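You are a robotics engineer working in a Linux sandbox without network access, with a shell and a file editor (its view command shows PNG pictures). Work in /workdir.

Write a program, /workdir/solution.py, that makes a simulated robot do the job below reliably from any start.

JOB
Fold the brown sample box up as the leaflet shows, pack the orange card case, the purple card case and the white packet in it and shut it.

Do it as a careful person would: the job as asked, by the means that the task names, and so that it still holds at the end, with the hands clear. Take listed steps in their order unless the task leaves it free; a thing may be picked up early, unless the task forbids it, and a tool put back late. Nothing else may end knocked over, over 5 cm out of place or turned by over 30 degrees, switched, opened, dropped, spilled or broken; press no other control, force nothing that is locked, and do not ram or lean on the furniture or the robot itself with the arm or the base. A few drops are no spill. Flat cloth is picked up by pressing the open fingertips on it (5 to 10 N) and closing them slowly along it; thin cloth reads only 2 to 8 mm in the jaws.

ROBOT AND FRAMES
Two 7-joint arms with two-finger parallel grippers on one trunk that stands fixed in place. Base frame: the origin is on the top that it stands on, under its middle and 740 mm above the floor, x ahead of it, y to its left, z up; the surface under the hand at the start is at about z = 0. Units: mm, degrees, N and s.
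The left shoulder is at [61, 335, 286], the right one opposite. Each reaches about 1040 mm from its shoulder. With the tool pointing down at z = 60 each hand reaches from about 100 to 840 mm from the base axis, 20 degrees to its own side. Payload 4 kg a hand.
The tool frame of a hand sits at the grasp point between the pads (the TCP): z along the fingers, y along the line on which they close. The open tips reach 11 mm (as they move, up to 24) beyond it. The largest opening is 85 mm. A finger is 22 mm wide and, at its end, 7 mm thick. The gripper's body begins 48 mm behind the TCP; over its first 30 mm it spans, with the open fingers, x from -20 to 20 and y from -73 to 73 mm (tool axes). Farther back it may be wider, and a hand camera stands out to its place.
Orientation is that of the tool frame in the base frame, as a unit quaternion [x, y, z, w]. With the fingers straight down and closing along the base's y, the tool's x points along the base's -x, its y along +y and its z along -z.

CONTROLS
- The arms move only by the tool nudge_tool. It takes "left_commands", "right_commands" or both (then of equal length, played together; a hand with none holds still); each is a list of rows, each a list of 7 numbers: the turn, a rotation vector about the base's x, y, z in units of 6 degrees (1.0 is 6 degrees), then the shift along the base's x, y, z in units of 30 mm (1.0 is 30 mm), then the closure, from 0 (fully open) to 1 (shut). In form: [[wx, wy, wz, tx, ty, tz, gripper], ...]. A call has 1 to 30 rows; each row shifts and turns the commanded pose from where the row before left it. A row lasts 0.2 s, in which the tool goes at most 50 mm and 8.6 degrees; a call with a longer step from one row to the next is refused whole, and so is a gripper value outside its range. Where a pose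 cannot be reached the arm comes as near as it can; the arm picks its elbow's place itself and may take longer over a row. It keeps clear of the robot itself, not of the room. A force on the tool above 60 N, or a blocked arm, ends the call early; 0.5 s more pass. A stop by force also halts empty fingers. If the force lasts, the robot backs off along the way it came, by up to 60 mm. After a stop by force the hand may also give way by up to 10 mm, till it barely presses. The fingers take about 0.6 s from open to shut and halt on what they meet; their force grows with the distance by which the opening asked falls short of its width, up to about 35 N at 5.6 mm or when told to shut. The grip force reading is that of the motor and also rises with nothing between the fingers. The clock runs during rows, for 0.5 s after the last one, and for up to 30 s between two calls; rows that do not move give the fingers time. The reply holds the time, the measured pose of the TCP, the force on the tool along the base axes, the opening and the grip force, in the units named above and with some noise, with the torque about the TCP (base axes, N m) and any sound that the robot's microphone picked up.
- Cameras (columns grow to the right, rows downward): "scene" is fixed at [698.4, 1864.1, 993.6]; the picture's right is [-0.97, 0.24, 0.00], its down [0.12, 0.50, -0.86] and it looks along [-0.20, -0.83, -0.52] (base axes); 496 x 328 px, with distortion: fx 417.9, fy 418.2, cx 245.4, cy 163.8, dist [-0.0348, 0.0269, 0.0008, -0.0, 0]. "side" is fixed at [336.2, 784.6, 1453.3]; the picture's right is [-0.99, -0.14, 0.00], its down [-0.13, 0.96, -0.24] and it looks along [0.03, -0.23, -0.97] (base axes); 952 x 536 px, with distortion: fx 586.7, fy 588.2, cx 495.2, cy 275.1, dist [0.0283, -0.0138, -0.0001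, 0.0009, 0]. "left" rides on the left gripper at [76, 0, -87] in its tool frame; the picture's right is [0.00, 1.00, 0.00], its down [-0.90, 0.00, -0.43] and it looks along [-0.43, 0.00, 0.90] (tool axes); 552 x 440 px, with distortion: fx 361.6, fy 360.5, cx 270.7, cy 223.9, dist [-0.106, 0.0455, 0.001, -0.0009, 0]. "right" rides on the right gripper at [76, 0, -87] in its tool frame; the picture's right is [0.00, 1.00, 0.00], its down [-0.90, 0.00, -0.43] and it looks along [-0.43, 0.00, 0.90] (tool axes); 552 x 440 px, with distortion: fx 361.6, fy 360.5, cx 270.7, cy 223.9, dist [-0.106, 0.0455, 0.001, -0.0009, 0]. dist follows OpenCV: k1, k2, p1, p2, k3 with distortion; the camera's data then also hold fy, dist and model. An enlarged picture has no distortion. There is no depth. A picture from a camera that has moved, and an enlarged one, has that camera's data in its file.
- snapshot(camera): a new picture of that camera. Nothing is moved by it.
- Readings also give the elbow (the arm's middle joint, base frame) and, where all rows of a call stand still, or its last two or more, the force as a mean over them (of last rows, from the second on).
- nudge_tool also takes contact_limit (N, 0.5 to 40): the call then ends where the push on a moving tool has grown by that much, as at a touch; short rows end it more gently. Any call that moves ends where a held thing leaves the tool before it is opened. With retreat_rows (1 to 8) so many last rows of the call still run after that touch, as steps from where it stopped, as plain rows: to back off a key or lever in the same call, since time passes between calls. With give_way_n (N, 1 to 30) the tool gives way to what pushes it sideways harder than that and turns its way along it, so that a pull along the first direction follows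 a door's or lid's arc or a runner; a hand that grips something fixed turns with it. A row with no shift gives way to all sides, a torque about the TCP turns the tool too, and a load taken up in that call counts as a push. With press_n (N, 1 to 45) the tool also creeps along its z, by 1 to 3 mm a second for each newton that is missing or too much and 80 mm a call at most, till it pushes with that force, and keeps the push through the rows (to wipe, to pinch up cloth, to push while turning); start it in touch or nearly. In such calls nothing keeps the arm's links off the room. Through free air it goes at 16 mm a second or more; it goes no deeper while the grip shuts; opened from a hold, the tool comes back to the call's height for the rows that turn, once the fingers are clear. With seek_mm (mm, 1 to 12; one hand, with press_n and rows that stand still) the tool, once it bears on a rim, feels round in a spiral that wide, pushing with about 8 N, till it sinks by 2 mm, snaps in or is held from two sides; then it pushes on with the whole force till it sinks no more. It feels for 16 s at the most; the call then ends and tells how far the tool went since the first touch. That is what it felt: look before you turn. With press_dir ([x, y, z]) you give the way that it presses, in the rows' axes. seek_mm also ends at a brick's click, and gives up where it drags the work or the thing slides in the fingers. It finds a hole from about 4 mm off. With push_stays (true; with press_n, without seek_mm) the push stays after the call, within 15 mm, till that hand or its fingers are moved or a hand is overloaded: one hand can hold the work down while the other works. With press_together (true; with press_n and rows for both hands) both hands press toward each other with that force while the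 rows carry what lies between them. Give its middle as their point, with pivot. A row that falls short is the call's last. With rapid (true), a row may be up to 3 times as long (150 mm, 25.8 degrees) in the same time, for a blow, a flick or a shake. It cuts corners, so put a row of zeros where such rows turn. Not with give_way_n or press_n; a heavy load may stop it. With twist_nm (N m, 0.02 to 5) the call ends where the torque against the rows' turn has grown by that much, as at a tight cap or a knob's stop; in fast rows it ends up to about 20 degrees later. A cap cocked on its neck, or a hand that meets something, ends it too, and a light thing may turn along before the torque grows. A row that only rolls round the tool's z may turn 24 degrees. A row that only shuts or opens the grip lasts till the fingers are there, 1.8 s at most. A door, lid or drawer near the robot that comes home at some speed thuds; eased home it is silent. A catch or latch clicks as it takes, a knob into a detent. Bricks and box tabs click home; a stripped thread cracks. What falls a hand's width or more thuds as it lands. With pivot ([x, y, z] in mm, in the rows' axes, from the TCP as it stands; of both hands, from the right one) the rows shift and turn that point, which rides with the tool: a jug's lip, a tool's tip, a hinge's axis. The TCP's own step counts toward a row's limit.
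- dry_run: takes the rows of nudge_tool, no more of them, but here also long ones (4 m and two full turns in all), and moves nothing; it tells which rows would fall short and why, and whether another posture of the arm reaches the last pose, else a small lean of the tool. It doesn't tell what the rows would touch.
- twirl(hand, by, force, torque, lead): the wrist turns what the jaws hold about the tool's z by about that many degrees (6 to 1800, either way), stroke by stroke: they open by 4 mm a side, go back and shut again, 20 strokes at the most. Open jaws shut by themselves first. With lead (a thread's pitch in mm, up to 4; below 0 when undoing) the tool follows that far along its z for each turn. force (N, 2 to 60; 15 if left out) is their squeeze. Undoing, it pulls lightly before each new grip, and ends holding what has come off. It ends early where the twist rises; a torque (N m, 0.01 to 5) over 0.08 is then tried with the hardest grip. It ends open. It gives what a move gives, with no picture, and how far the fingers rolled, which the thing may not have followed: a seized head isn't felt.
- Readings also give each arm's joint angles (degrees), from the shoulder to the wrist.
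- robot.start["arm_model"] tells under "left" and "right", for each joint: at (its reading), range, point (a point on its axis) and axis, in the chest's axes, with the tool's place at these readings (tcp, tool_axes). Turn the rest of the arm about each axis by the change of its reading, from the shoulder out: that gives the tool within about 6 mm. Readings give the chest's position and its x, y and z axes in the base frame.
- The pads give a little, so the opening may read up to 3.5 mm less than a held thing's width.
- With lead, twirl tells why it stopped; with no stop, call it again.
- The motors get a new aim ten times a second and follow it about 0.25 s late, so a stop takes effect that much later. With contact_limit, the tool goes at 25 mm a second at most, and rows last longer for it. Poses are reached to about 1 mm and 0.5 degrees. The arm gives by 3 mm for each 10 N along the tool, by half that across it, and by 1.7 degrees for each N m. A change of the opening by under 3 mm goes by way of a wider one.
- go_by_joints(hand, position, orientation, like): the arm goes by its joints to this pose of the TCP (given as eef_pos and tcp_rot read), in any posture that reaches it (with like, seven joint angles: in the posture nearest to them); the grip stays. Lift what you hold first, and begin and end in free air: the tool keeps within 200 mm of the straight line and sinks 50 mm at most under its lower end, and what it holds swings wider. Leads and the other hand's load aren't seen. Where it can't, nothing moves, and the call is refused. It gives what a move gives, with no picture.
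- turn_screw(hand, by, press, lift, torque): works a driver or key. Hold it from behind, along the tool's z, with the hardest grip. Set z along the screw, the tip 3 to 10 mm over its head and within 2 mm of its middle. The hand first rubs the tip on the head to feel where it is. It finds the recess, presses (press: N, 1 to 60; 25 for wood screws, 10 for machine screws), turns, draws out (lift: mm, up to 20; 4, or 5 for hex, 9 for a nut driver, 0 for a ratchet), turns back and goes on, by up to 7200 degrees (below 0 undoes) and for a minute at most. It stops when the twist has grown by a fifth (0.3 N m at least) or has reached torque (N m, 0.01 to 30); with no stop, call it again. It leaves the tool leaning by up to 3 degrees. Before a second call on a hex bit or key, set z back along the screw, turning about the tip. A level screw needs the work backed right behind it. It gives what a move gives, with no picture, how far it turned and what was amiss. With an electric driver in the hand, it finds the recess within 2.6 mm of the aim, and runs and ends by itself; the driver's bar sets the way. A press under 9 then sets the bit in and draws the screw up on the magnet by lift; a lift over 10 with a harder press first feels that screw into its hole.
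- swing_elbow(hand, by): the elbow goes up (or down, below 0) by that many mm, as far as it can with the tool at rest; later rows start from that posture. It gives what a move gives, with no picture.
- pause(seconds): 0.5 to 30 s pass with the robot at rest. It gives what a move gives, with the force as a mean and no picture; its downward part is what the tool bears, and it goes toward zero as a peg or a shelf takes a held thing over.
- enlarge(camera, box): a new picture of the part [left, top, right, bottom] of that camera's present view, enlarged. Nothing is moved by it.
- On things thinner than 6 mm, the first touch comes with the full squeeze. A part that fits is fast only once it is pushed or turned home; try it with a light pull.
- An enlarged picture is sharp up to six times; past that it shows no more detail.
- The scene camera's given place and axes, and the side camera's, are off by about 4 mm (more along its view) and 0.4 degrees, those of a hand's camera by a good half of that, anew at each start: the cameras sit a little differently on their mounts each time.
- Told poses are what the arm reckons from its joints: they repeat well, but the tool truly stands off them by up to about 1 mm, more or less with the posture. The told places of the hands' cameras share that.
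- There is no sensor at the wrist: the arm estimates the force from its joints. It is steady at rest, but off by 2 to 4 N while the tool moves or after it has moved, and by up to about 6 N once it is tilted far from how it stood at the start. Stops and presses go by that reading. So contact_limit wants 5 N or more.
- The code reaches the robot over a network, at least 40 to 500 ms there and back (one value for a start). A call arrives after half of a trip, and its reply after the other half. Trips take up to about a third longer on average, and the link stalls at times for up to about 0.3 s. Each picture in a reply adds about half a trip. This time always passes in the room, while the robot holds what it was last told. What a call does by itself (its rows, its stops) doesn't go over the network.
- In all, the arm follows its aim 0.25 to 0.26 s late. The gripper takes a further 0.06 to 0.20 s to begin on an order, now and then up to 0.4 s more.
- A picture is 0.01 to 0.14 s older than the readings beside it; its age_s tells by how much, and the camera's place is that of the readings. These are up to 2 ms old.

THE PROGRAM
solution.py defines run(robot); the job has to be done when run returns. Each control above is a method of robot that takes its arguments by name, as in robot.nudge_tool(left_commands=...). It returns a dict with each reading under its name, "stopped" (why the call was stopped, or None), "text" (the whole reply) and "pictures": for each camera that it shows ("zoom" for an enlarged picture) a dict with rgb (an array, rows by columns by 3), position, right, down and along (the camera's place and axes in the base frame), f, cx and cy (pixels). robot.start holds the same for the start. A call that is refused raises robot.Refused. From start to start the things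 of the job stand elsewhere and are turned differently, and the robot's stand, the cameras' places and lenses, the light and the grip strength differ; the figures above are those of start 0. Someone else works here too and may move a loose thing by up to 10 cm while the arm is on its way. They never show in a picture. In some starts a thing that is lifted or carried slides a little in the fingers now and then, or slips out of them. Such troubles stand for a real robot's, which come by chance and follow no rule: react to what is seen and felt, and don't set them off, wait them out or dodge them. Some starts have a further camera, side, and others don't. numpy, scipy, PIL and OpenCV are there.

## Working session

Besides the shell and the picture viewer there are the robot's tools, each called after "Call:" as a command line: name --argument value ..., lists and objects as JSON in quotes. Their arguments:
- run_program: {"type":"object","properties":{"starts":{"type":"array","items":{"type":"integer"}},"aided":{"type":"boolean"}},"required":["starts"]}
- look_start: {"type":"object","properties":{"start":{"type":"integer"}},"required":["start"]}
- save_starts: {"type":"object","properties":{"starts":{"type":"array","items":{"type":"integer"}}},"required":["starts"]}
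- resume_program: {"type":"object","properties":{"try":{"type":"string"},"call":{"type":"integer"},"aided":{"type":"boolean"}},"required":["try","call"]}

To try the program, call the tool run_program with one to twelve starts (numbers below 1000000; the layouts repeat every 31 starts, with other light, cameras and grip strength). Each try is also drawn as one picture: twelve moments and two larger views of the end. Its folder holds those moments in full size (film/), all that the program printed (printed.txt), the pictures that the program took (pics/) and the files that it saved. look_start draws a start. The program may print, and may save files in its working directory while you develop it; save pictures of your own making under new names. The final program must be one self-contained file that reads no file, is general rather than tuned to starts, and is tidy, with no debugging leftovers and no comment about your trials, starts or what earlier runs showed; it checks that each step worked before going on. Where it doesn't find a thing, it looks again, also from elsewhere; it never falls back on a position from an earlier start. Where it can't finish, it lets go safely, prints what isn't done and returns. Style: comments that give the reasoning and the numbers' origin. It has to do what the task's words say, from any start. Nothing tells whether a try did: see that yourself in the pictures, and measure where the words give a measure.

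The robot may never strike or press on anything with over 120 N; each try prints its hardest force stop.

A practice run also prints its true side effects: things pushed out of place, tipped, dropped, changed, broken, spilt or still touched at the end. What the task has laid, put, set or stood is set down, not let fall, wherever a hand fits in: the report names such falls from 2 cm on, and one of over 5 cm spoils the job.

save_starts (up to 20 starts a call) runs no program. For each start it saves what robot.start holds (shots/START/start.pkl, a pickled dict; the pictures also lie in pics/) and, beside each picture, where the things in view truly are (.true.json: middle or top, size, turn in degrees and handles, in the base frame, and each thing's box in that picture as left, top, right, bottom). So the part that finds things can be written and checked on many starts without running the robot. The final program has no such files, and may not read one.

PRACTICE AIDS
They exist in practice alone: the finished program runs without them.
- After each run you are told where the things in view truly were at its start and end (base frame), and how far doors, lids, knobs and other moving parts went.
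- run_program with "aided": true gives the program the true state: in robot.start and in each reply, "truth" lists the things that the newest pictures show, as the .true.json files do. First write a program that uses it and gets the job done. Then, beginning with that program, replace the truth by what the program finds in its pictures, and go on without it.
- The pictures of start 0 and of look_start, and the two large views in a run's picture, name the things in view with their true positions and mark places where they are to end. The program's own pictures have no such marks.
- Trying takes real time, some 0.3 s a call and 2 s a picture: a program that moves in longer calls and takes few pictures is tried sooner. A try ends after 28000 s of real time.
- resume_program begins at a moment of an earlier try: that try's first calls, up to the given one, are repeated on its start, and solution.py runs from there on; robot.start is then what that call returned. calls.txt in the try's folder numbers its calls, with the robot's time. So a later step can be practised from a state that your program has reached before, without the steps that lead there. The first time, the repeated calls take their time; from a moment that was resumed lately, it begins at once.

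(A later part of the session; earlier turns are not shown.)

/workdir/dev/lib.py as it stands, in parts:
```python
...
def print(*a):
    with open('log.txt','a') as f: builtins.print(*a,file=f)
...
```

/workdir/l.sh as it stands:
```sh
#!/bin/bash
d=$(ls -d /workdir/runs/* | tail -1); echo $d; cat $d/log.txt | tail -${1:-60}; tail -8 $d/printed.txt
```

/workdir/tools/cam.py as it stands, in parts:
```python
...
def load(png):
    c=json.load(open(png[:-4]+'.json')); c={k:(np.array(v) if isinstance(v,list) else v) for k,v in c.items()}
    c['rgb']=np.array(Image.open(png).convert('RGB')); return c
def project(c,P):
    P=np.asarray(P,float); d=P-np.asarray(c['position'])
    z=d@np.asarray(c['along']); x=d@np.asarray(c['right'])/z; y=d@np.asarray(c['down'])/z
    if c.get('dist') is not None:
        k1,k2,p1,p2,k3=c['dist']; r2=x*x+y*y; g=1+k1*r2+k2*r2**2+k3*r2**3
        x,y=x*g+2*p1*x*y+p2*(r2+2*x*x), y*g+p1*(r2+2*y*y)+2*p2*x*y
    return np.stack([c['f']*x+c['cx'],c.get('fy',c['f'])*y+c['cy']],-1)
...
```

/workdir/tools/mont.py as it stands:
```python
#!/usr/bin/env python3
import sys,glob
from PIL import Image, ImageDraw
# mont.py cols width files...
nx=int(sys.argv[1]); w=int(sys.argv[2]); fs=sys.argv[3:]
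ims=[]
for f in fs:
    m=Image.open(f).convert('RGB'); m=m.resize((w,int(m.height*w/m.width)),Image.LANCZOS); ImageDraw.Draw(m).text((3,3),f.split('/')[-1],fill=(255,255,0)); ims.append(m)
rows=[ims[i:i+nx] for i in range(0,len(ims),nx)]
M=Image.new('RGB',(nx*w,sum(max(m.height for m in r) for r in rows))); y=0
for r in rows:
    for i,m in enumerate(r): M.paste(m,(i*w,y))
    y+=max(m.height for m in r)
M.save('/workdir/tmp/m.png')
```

```bash
cd /workdir; for d in $(ls -d runs/* | tail -4); do echo $d; ls -l --time-style=full-iso $d/log.txt $d/solution.py $d/state/1.pkl| awk '{print $7,$9}'; grep '^t ' $d/log.txt; done; ./l.sh 50
```

```text
runs/017_start0
18:08:33.062551768 runs/017_start0/log.txt
18:08:01.058030446 runs/017_start0/solution.py
18:08:03.285388960 runs/017_start0/state/1.pkl
t 2.554917573928833 3.0
t 9.117374658584595 11.5
t 13.22791576385498 15.4
t 30.323444604873657 36.0
t 31.134496927261353 36.0
runs/017_start12
18:08:33.657421623 runs/017_start12/log.txt
18:08:01.353693009 runs/017_start12/solution.py
18:08:03.195754875 runs/017_start12/state/1.pkl
t 2.087252140045166 2.4
t 8.011130571365356 10.1
t 15.089723587036133 17.9
t 30.623106718063354 38.5
t 31.558454513549805 38.5
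runs/017_start24
18:08:36.419763059 runs/017_start24/log.txt
18:08:04.117035174 runs/017_start24/solution.py
18:08:05.569484663 runs/017_start24/state/1.pkl
t 1.6033260822296143 2.1
t 7.681902885437012 10.0
t 15.491291284561157 18.1
t 30.74674105644226 38.7
t 31.561456441879272 38.7
runs/017_start7
18:08:34.680778715 runs/017_start7/log.txt
18:08:04.270206404 runs/017_start7/solution.py
18:08:06.061646125 runs/017_start7/state/1.pkl
t 2.0942559242248535 2.9
t 5.032728433609009 6.9
t 12.923191785812378 14.8
t 28.76646590232849 35.5
t 29.709978103637695 35.5
/workdir/runs/017_start7
left_wrist_force: [1.5, 0.8, -0.9]
left_ft_torque: [-0.12, 0.31, -0.12]
left_finger_gap: 0.0
left_gripper_force: 35.0
left_joint angles: [20.4, 12.8, -0.7, 84.9, -1.2, 82.2, 75.8]
left_elbow: [149.0, 303.1, 695.9]
right_eef_pos: [487.0, -572.8, 304.1]
right_tcp_rot: [-0.001, 1.0, 0.0, 0.0]
right_wrist_force: [-2.1, -1.3, 3.0]
right_ft_torque: [0.2, -0.34, 0.05]
right_finger_gap: 0.0
right_gripper_force: 22.7
right_joint angles: [-10.8, 26.9, 31.3, 74.9, -13.8, 81.9, -138.6]
right_elbow: [249.2, -371.9, 658.9]
the left forearm leant on something, up to 41 N
chest position: [-0.0, -0.1, 285.8]
chest axes: [[1.0, 0.0001, 0.0], [-0.0001, 1.0, 0.0001], [0.0, -0.0001, 1.0]]
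hardest press of base, trunk or arm so far: 36 N
stops so far: 1
stopped (left hand): the arm was blocked (forearm on something outside); the commanded pose is now the measured one
t 5.032728433609009 6.9
    left [20.4, 12.8, -0.7, 84.9, -1.2, 82.2, 75.8] [149.0, 303.1, 695.9]
    right [-10.8, 26.9, 31.3, 74.9, -13.8, 81.9, -138.6] [249.2, -371.9, 658.9]
clock: 14.8
left_eef_pos: [435.5, 178.2, 344.7]
left_tcp_rot: [-0.664, 0.748, -0.006, -0.009]
left_wrist_force: [1.5, 1.0, -0.7]
left_ft_torque: [-0.15, 0.31, -0.07]
left_finger_gap: 0.0
left_gripper_force: 34.6
left_joint angles: [20.4, 12.8, -0.6, 84.9, -1.1, 82.2, 75.9]
left_elbow: [149.0, 303.1, 695.9]
right_eef_pos: [329.9, -429.9, 329.6]
right_tcp_rot: [0.984, -0.179, 0.0, -0.002]
right_wrist_force: [-3.1, -1.8, 1.6]
right_ft_torque: [0.27, -0.41, 0.03]
right_finger_gap: 0.0
right_gripper_force: 23.1
right_joint angles: [-10.2, -2.9, 10.0, 105.2, 0.3, 77.7, -0.4]
right_elbow: [39.1, -331.9, 706.0]
the left forearm leant on something, up to 7 N
chest position: [-0.0, -0.1, 285.8]
chest axes: [[1.0, 0.0, 0.0], [0.0, 1.0, 0.0001], [0.0, -0.0001, 1.0]]
hardest press of base, trunk or arm so far: 36 N
stops so far: 1
t 12.923191785812378 14.8
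    left [20.4, 12.8, -0.6, 84.9, -1.1, 82.2, 75.9] [149.0, 303.1, 695.9]
    right [-10.2, -2.9, 10.0, 105.2, 0.3, 77.7, -0.4] [39.1, -331.9, 706.0]
t 28.76646590232849 35.5
t 29.709978103637695 35.5
```

View /workdir/runs/017_start7/film.png

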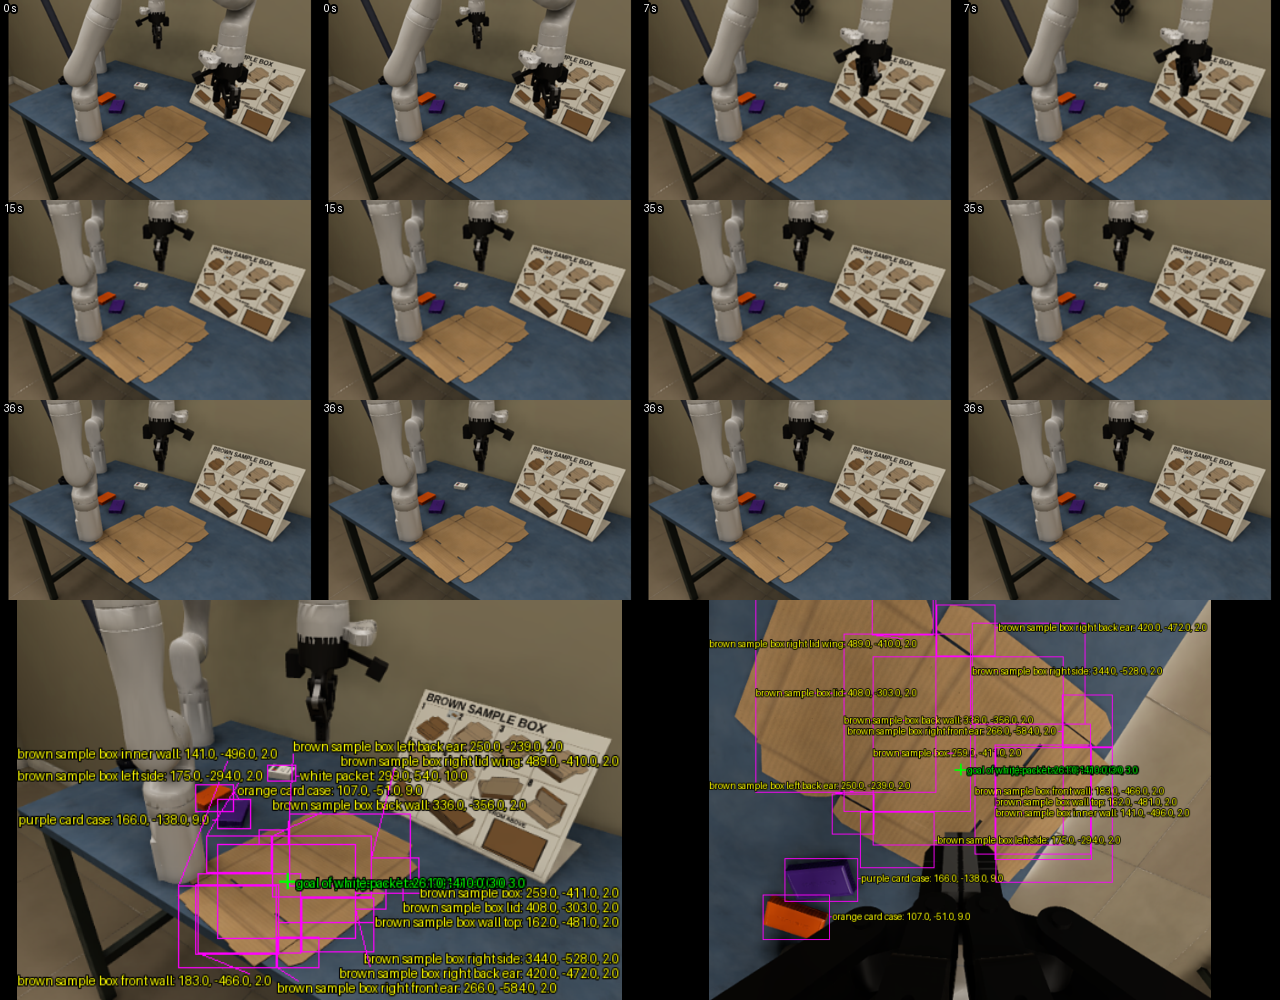

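```bash
cd /workdir; python3 tools/mont.py 6 330 $(for s in $(seq 0 30); do echo shots/$s/pics/000_scene.png; done)
```

```text
(no output)
```

View /workdir/tmp/m.png

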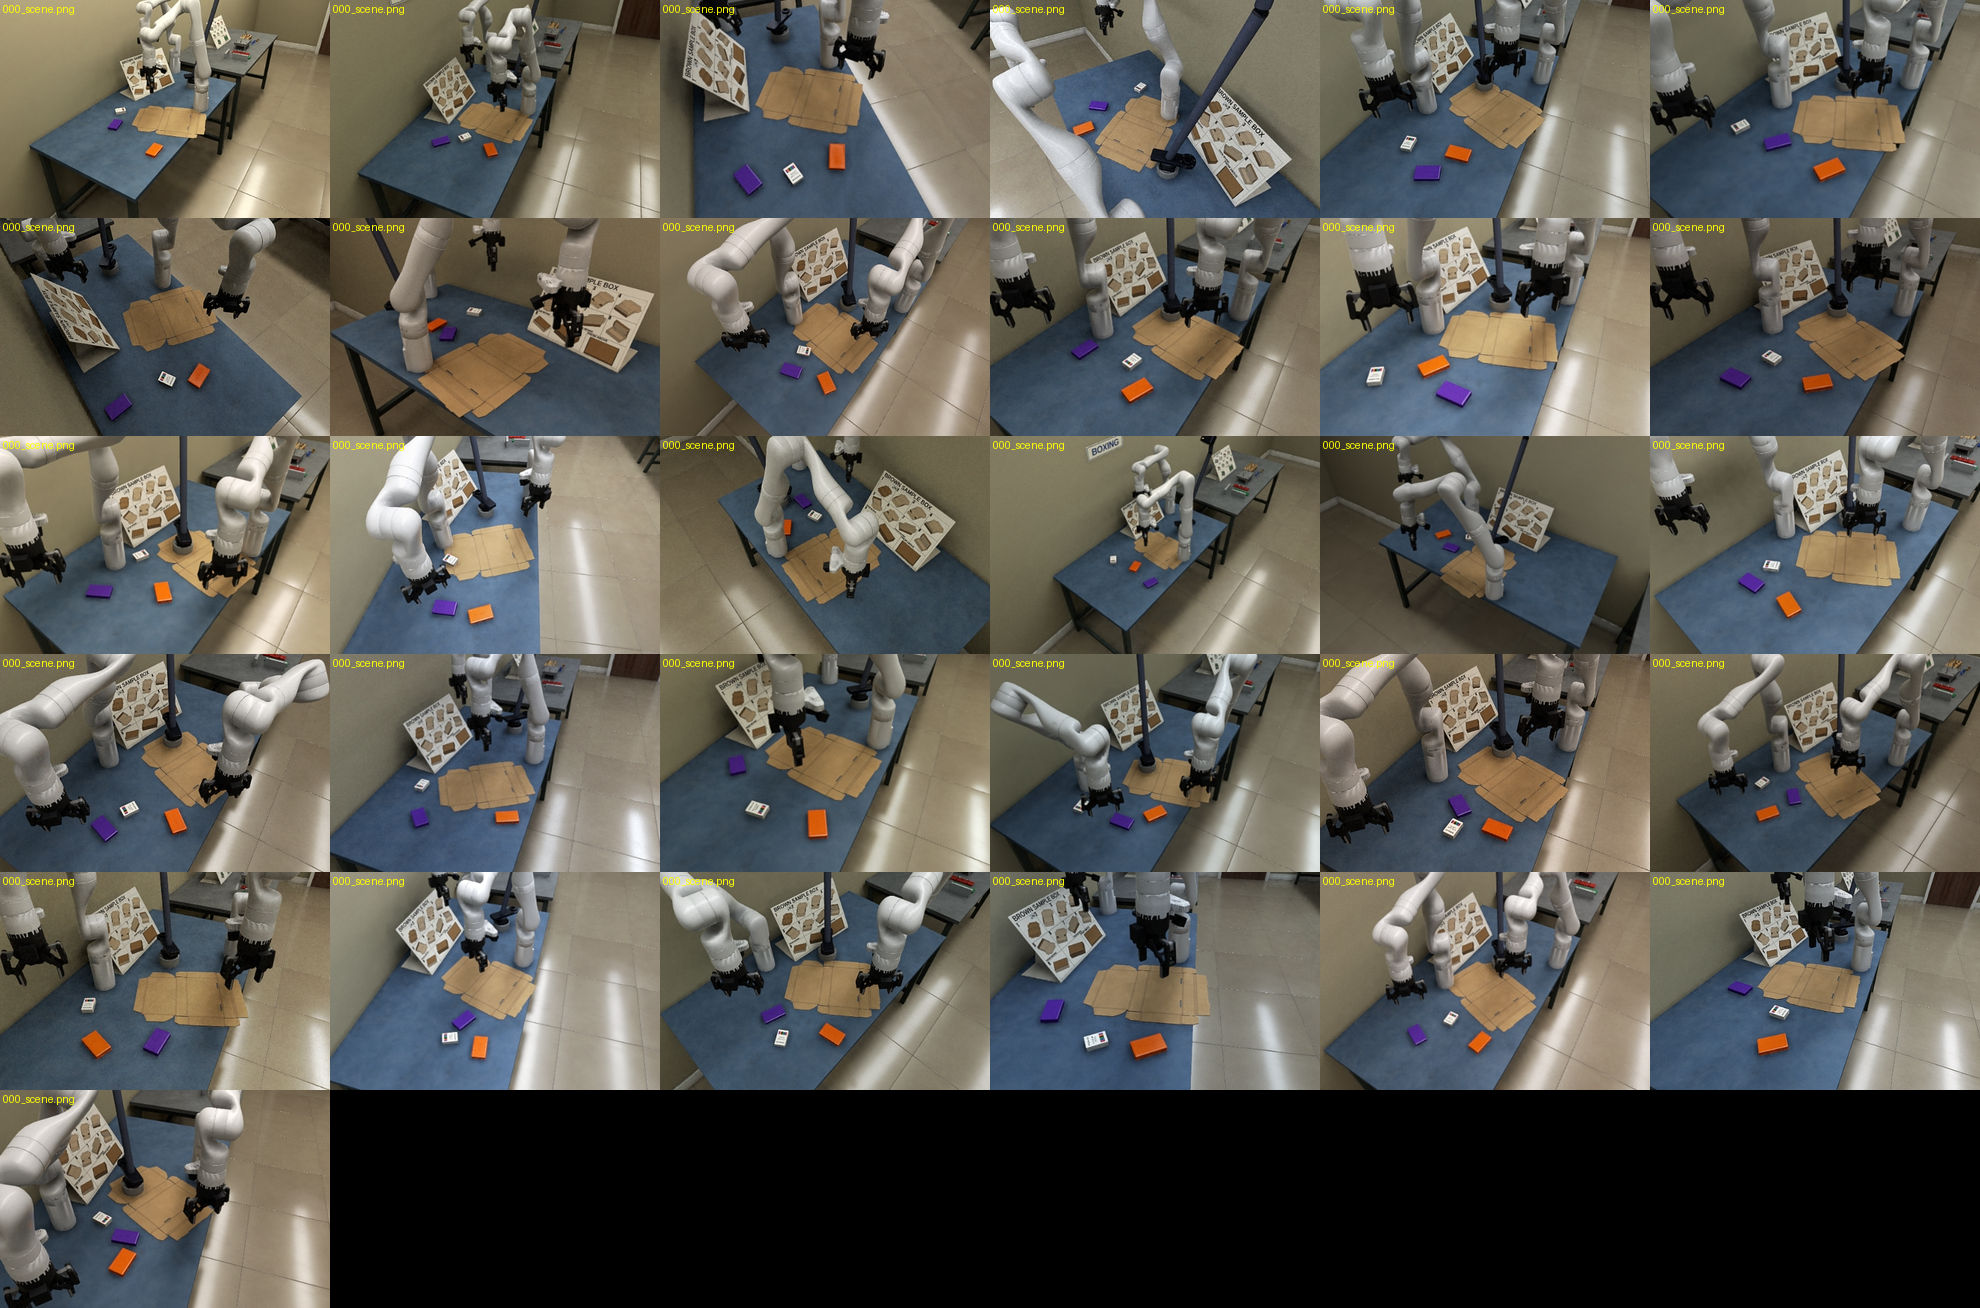

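```bash
cd /workdir
mkdir -p src; cat > tmp/ov.py <<'E'
import sys,pickle,numpy as np,cv2,json,glob
sys.path.insert(0,'tools'); from cam import *
from scipy.spatial.transform import Rotation as Rot
HAND=np.array([(0,0,12,13),(0,0,-12,18),(0,25,-30,20),(0,-25,-30,20),(0,42,-65,24),(0,-42,-65,24),(0,0,-85,42),(0,0,-130,44),(78,0,-100,32),(-55,0,-115,22),(0,0,-175,44),(50,0,-170,40),(0,0,-220,46),(0,0,-265,48),(0,0,-309.5,52)],float)
MAST=np.array([(0,0,20,45),(0,0,60,45)]+[(-0.0*z,0,z,20) for z in range(100,1000,60)],float)
out=[]
for s,cam in [(7,'scene'),(3,'scene'),(16,'scene'),(12,'scene'),(17,'scene'),(6,'scene')]:
    d=pickle.load(open(f'shots/{s}/start.pkl','rb')); c=load(f'shots/{s}/pics/000_{cam}.png')
    k=2; im=cv2.resize(c['rgb'],None,fx=k,fy=k,interpolation=cv2.INTER_CUBIC)
    im=np.clip(255*(im/255)**0.7,0,255).astype(np.uint8)
    B=[MAST]
    for h,sg in(('left',1),('right',-1)):
        p=np.array(d[h+'_eef_pos']); R=Rot.from_quat(d[h+'_tcp_rot']).as_matrix(); E=np.array(d[h+'_elbow']); S=np.array([60,330*sg,286.]); W=p-309.5*R[:,2]
        B.append(np.c_[p+HAND[:,:3]@R.T,HAND[:,3]])
        B.append([[*(W+(E-W)*t),48] for t in (.2,.4,.6,.8)]+[[*(E+(S-E)*t),55] for t in np.linspace(0,1,7)]+[[*S[:2],z,50] for z in(40,120,200)])
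    for x,y,z,r in np.vstack(B):
        P=np.array([x,y,z]); dz=(P-c['position'])@c['along']
        if dz<100: continue
        q=project(c,P)
        if abs(q).max()<2000: cv2.circle(im,(int((q[0]+.5)*k),int((q[1]+.5)*k)),int(r*c['f']/dz*k),(255,255,0),1)
    out.append(cv2.resize(im,(980,650)))
cv2.imwrite('tmp/m.png',np.vstack([np.hstack(out[i:i+2]) for i in(0,2,4)])[...,::-1])
E
python3 tmp/ov.py
```

```text
(no output)
```

View /workdir/tmp/m.png

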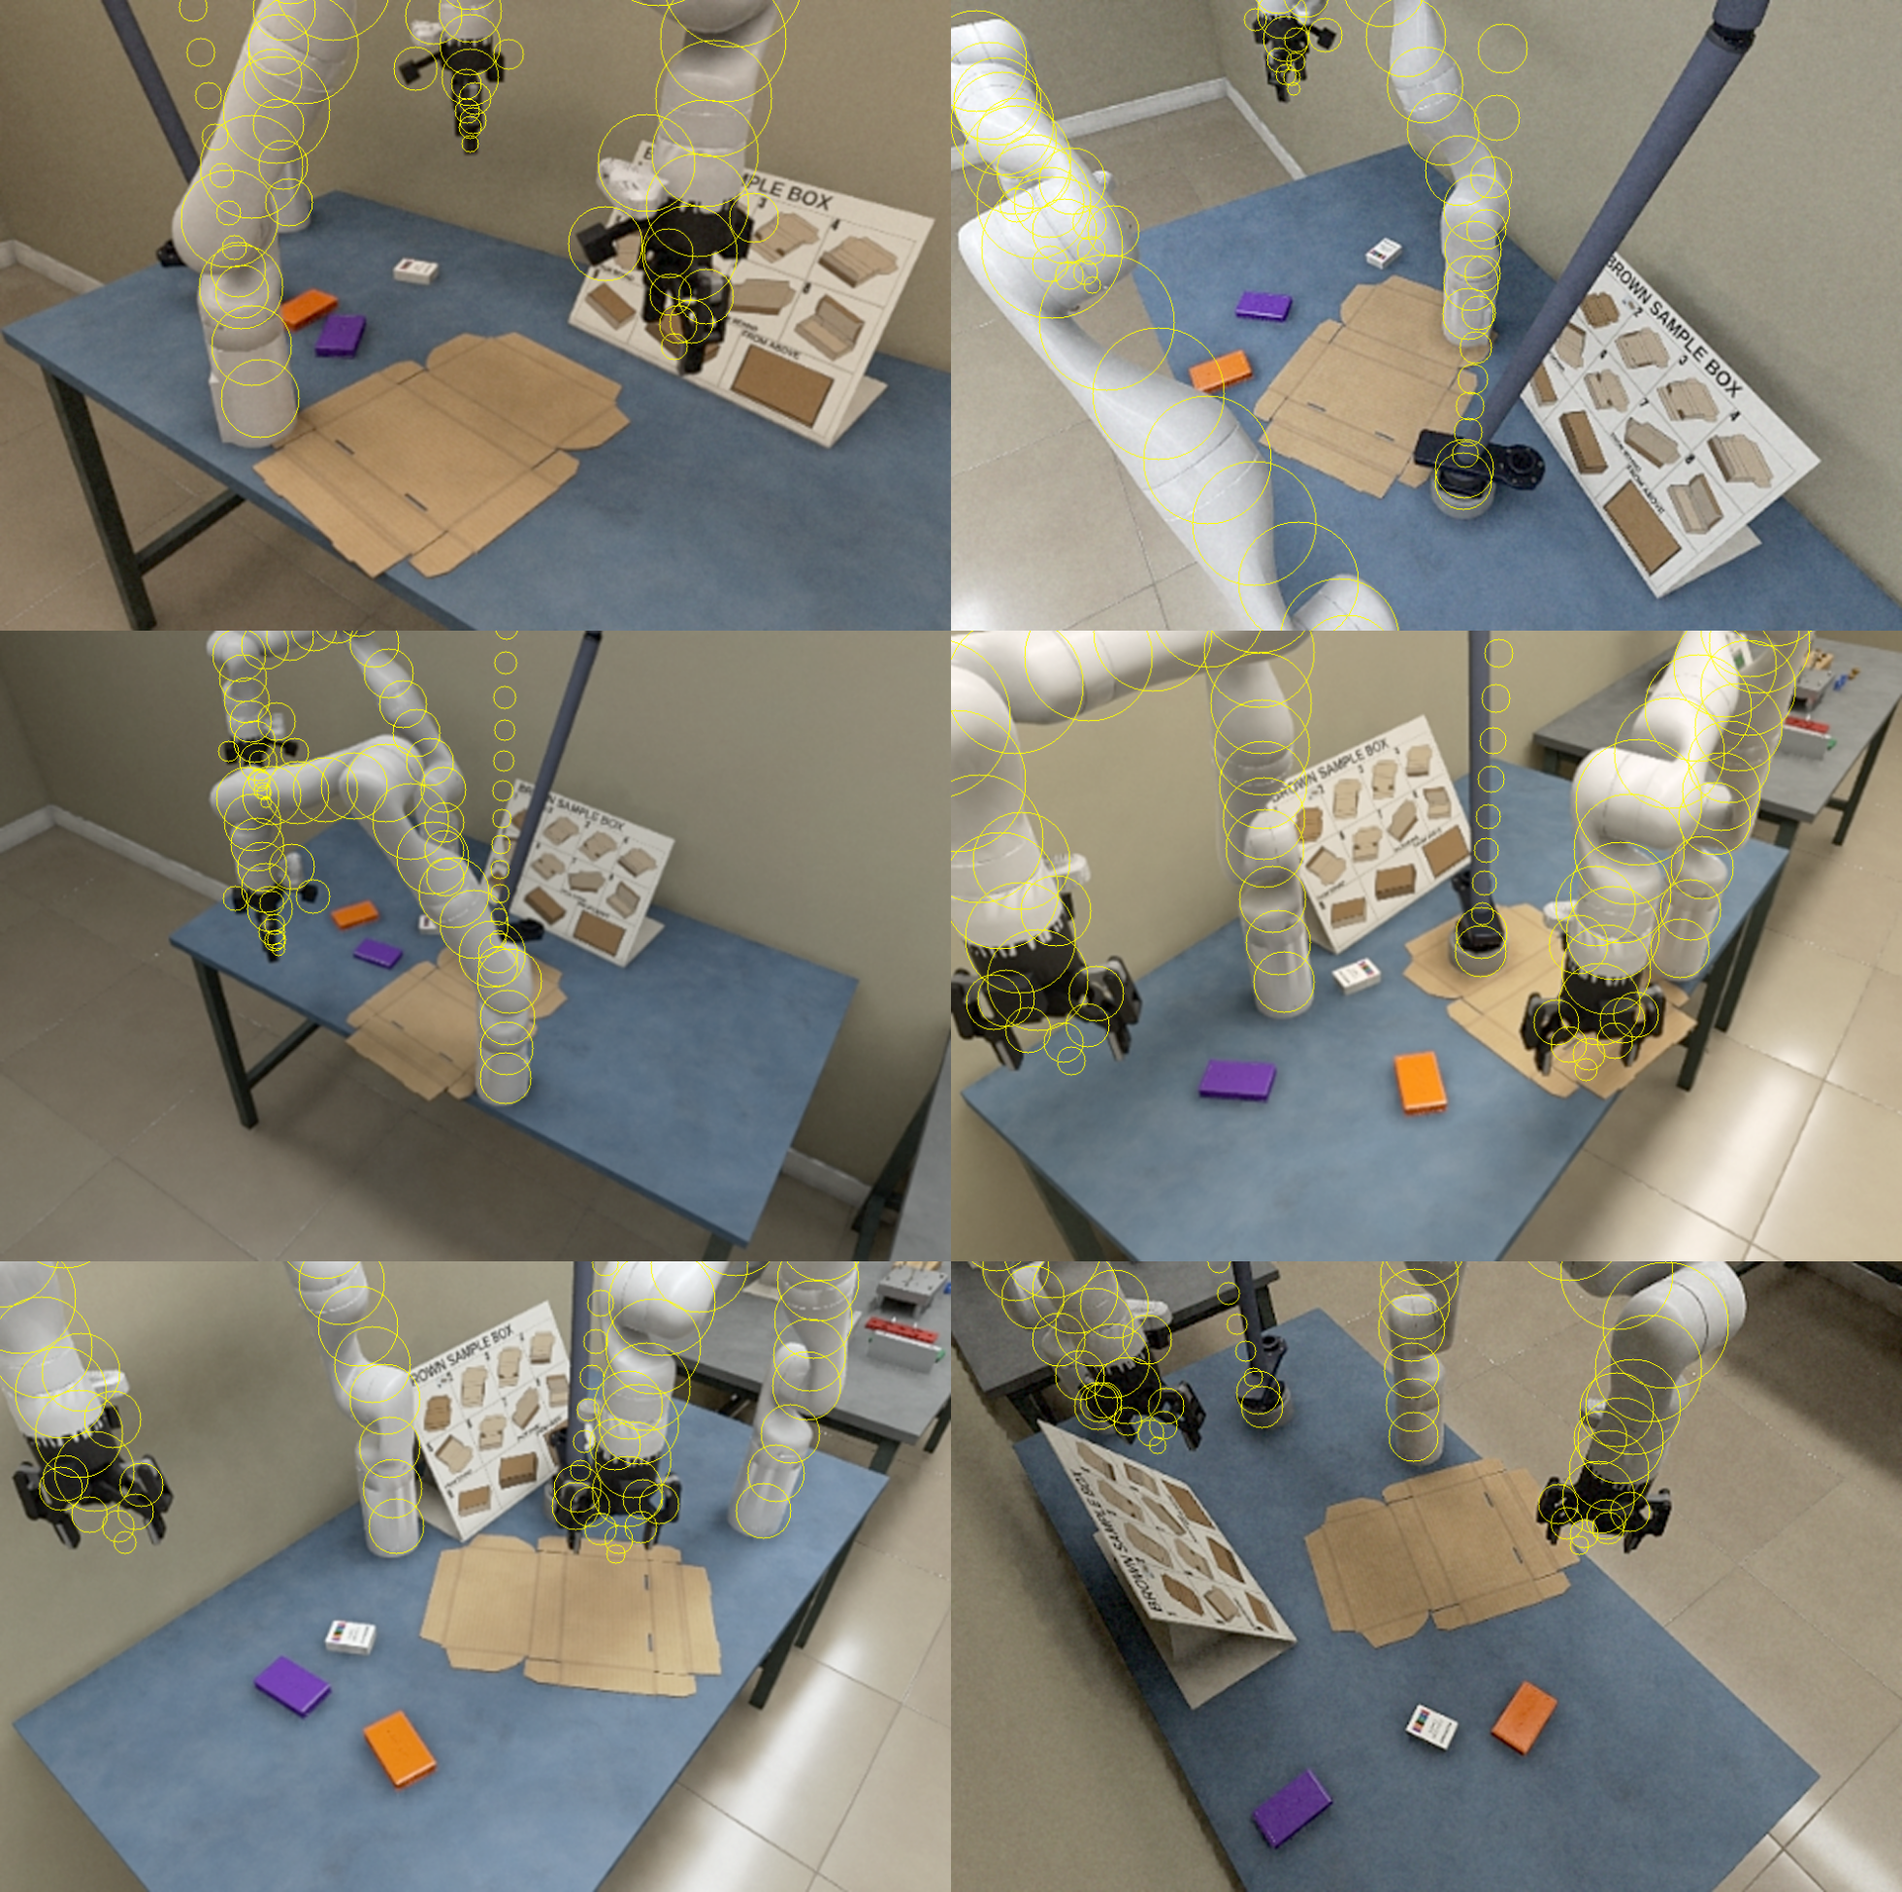

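```bash
cd /workdir; cat > tmp/meas.py <<'E'
import cv2,numpy as np
im=cv2.imread('tmp/blank.png').astype(float)
m=((im[...,2]-im[...,0])>15).astype(np.uint8)
# floor frame from the slot middles
s=0.33
A=np.array([358,1110.]);B=np.array([765,1137.5]); u=(B-A)/np.linalg.norm(B-A); v=np.array([u[1],-u[0]])
print('slot distance',np.linalg.norm(B-A)*s)
o=(A+B)/2+v*64.5/s
pts={'floorFL':(190,1118),'floorFR':(931,1166),'floorBL':(219,691),'floorBR':(960,742),'sideLF':(57,1102),'sideLB':(84,685),'sideRF':(1064,1170),'sideRB':(1091,753),
'fearL1':(62,1104),'fearL2':(55,1224),'fearL3':(81,1281),'fearL4':(171,1286),'fearL5':(184,1112),'fearR1':(1058,1171),'fearR2':(1051,1284),'fearR3':(1018,1342),'fearR4':(927,1336),
'bearL1':(91,685),'bearL2':(97,588),'bearL3':(131,530),'bearL4':(221,536),'bearR2':(1093,656),'bearR3':(1067,593),'bearR4':(976,587),
'fwL':(179,1257),'fwR':(922,1307),'wtL':(191,1260),'wtR':(909,1308),'iwL':(190,1408),'tabL1':(285,1414),'tabL2':(290,1424),'tabL3':(383,1430),'tabL4':(391,1421),'tabR1':(691,1441),
'bwL':(230,547),'bwR':(966,597),'lidL0':(243,547),'lidR0':(954,596),'lidL1':(268,146),'lidR1':(980,194),'flL0':(286,147),'flR0':(963,192),'flL1':(329,40),'flR1':(937,81),
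'wL0':(242,530),'wL1':(222,524),'wL2':(201,508),'wL3':(180,481),'wL4':(160,444),'wL5':(141,400),'wL6':(154,203),'wL7':(267,167),'wR0':(956,578),'wR1':(977,575),'wR2':(1000,562),'wR3':(1025,538),'wR4':(1050,503),'wR5':(1074,462),'wR6':(1087,267),'wR7':(980,216),
'sl1':(303,1100),'sl2':(302,1113),'sl3':(413,1121),'sl4':(414,1107)}
for k,p in pts.items():
    d=(np.array(p)-o)*s; print(k,round(d@u,1),round(d@v,1),end=' | ')
E
python3 tmp/meas.py; python3 tools/geom.py | head -50; grep -h "LS=" runs/01[01]*/log.txt | head -4
```

```text
slot distance 134.61623871212566
floorFL -122.4 -70.9 | floorFR 122.6 -70.2 | floorBL -122.4 70.4 | floorBR 122.7 70.1 | sideLF -166.6 -68.6 | sideLB -167.0 69.3 | sideRF 166.5 -68.5 | sideRB 166.1 69.3 | fearL1 -164.9 -69.1 | fearL2 -164.5 -108.8 | fearL3 -154.7 -127.0 | fearL4 -125.0 -126.6 | fearL5 -124.6 -69.0 | fearR1 164.5 -69.0 | fearR2 164.7 -106.4 | fearR3 155.2 -126.2 | fearR4 125.1 -126.3 | bearL1 -164.7 69.5 | bearL2 -164.9 101.6 | bearL3 -155.0 121.4 | bearL4 -125.2 121.4 | bearR2 164.6 101.3 | bearR3 154.6 121.5 | bearR4 124.5 121.4 | fwL -123.0 -116.9 | fwR 122.8 -116.8 | wtL -119.0 -117.6 | wtR 118.5 -117.4 | iwL -116.0 -166.4 | tabL1 -84.6 -166.2 | tabL2 -82.7 -169.4 | tabL3 -52.0 -169.3 | tabL4 -49.5 -166.2 | tabR1 49.7 -166.1 | bwL -122.0 118.0 | bwR 121.5 117.9 | lidL0 -117.7 118.3 | lidR0 117.5 118.0 | lidL1 -118.4 250.9 | lidR1 117.1 250.9 | flL0 -112.4 251.0 | flR0 111.5 251.2 | flL1 -100.7 287.2 | flR1 100.4 287.2 | wL0 -118.4 123.9 | wL1 -125.1 125.4 | wL2 -132.4 130.2 | wL3 -139.9 138.6 | wL4 -147.3 150.4 | wL5 -154.6 164.4 | wL6 -154.7 229.6 | wL7 -118.2 244.0 | wR0 117.7 124.0 | wR1 124.6 125.4 | wR2 131.9 130.2 | wR3 139.6 138.7 | wR4 147.0 150.7 | wR5 154.0 164.8 | wR6 154.0 229.3 | wR7 117.6 243.7 | sl1 -85.6 -62.4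 | sl2 -85.7 -66.7 | sl3 -49.0 -66.9 | sl4 -48.9 -62.3 | ('brown sample box', 'centre') [0. 0.] [0.3 0.3] 31
('brown sample box back wall', 'centre') [ 0.1 94.3] [0.3 0.3] 23
('brown sample box back wall', 'pivot') [ 0.1 71.6] [0.2 0.2] 23
('brown sample box front wall', 'centre') [  0.2 -94.3] [0.3 0.2] 29
('brown sample box front wall', 'pivot') [  0.2 -71.6] [0.3 0.3] 29
('brown sample box inner wall', 'centre') [  -0.  -145.5] [0.3 0.3] 23
('brown sample box inner wall', 'h') [ 1.000e-01 -1.596e+02] [0.2 0.2] 23
('brown sample box inner wall', 'pivot') [   0.2 -123.5] [0.3 0.2] 23
('brown sample box left back ear', 'centre') [-143.9   93.5] [0.3 0.3] 29
('brown sample box left back ear', 'h') [-134.6  112.5] [0.3 0.2] 29
('brown sample box left back ear', 'pivot') [-144.6   68.1] [0.3 0.3] 29
('brown sample box left front ear', 'centre') [-143.9  -96.9] [0.3 0.3] 29
('brown sample box left front ear', 'h') [-134.7 -119.1] [0.2 0.3] 29
('brown sample box left front ear', 'pivot') [-144.7  -68.3] [0.3 0.3] 29
('brown sample box left lid wing', 'centre') [-133.9  186. ] [0.3 0.3] 25
('brown sample box left lid wing', 'h') [-146.   196.3] [0.3 0.3] 25
('brown sample box left lid wing', 'pivot') [-116.8  183.1] [0.2 0.2] 25
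('brown sample box left side', 'centre') [-1.441e+02 -1.000e-01] [0.3 0.2] 29
('brown sample box left side', 'pivot') [-121.3   -0. ] [0.3 0.3] 29
('brown sample box lid', 'centre') [1.000e-01 1.833e+02] [0.3 0.3] 19
('brown sample box lid', 'pivot') [1.000e-01 1.166e+02] [0.2 0.3] 19
('brown sample box lid flap', 'centre') [-1.000e-01  2.679e+02] [0.2 0.2] 15
('brown sample box lid flap', 'h') [1.000e-01 2.786e+02] [0.3 0.3] 15
('brown sample box lid flap', 'pivot') [1.000e-01 2.496e+02] [0.3 0.2] 15
('brown sample box right back ear', 'centre') [144.1  93.8] [0.3 0.2] 13
('brown sample box right back ear', 'h') [139.9 112.8] [0.2 0.3] 13
('brown sample box right back ear', 'pivot') [144.8  68.2] [0.3 0.3] 13
('brown sample box right front ear', 'centre') [144.2 -96.7] [0.3 0.3] 12
('brown sample box right front ear', 'h') [ 139.9 -119. ] [0.3 0.3] 12
('brown sample box right front ear', 'pivot') [144.9 -68. ] [0.2 0.2] 12
('brown sample box right lid wing', 'centre') [134.2 186.2] [0.3 0.4] 9
('brown sample box right lid wing', 'h') [146.2 196.3] [0.2 0.4] 9
('brown sample box right lid wing', 'pivot') [117.2 183.3] [0.2 0.3] 9
('brown sample box right side', 'centre') [144.3   0. ] [0.3 0.3] 15
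('brown sample box right side', 'pivot') [1.218e+02 1.000e-01] [0.3 0.2] 15
('brown sample box wall top', 'centre') [   0.2 -120.2] [0.3 0.3] 25
('brown sample box wall top', 'pivot') [ 1.000e-01 -1.166e+02] [0.2 0.3] 25
[25] truth : box [282.0, 49.0, 2.0] y157.0 t0 LS=10 RS=0 LFE=-0 RFE=0 LBE=0 RBE=0 FW=0 WT=-0 IW=-0 BW=0 LW=-0
[4] truth : box [283.0, 50.0, 2.0] y157.0 t0 LS=0 RS=0 LFE=0 RFE=0 LBE=0 RBE=0 FW=0 WT=-0 IW=-0 BW=0 LW=-0
[27] truth : box [283.0, 50.0, 2.0] y157.0 t0 LS=78 RS=0 LFE=-1 RFE=0 LBE=-1 RBE=0 FW=0 WT=-0 IW=-0 BW=0 LW=-0
```

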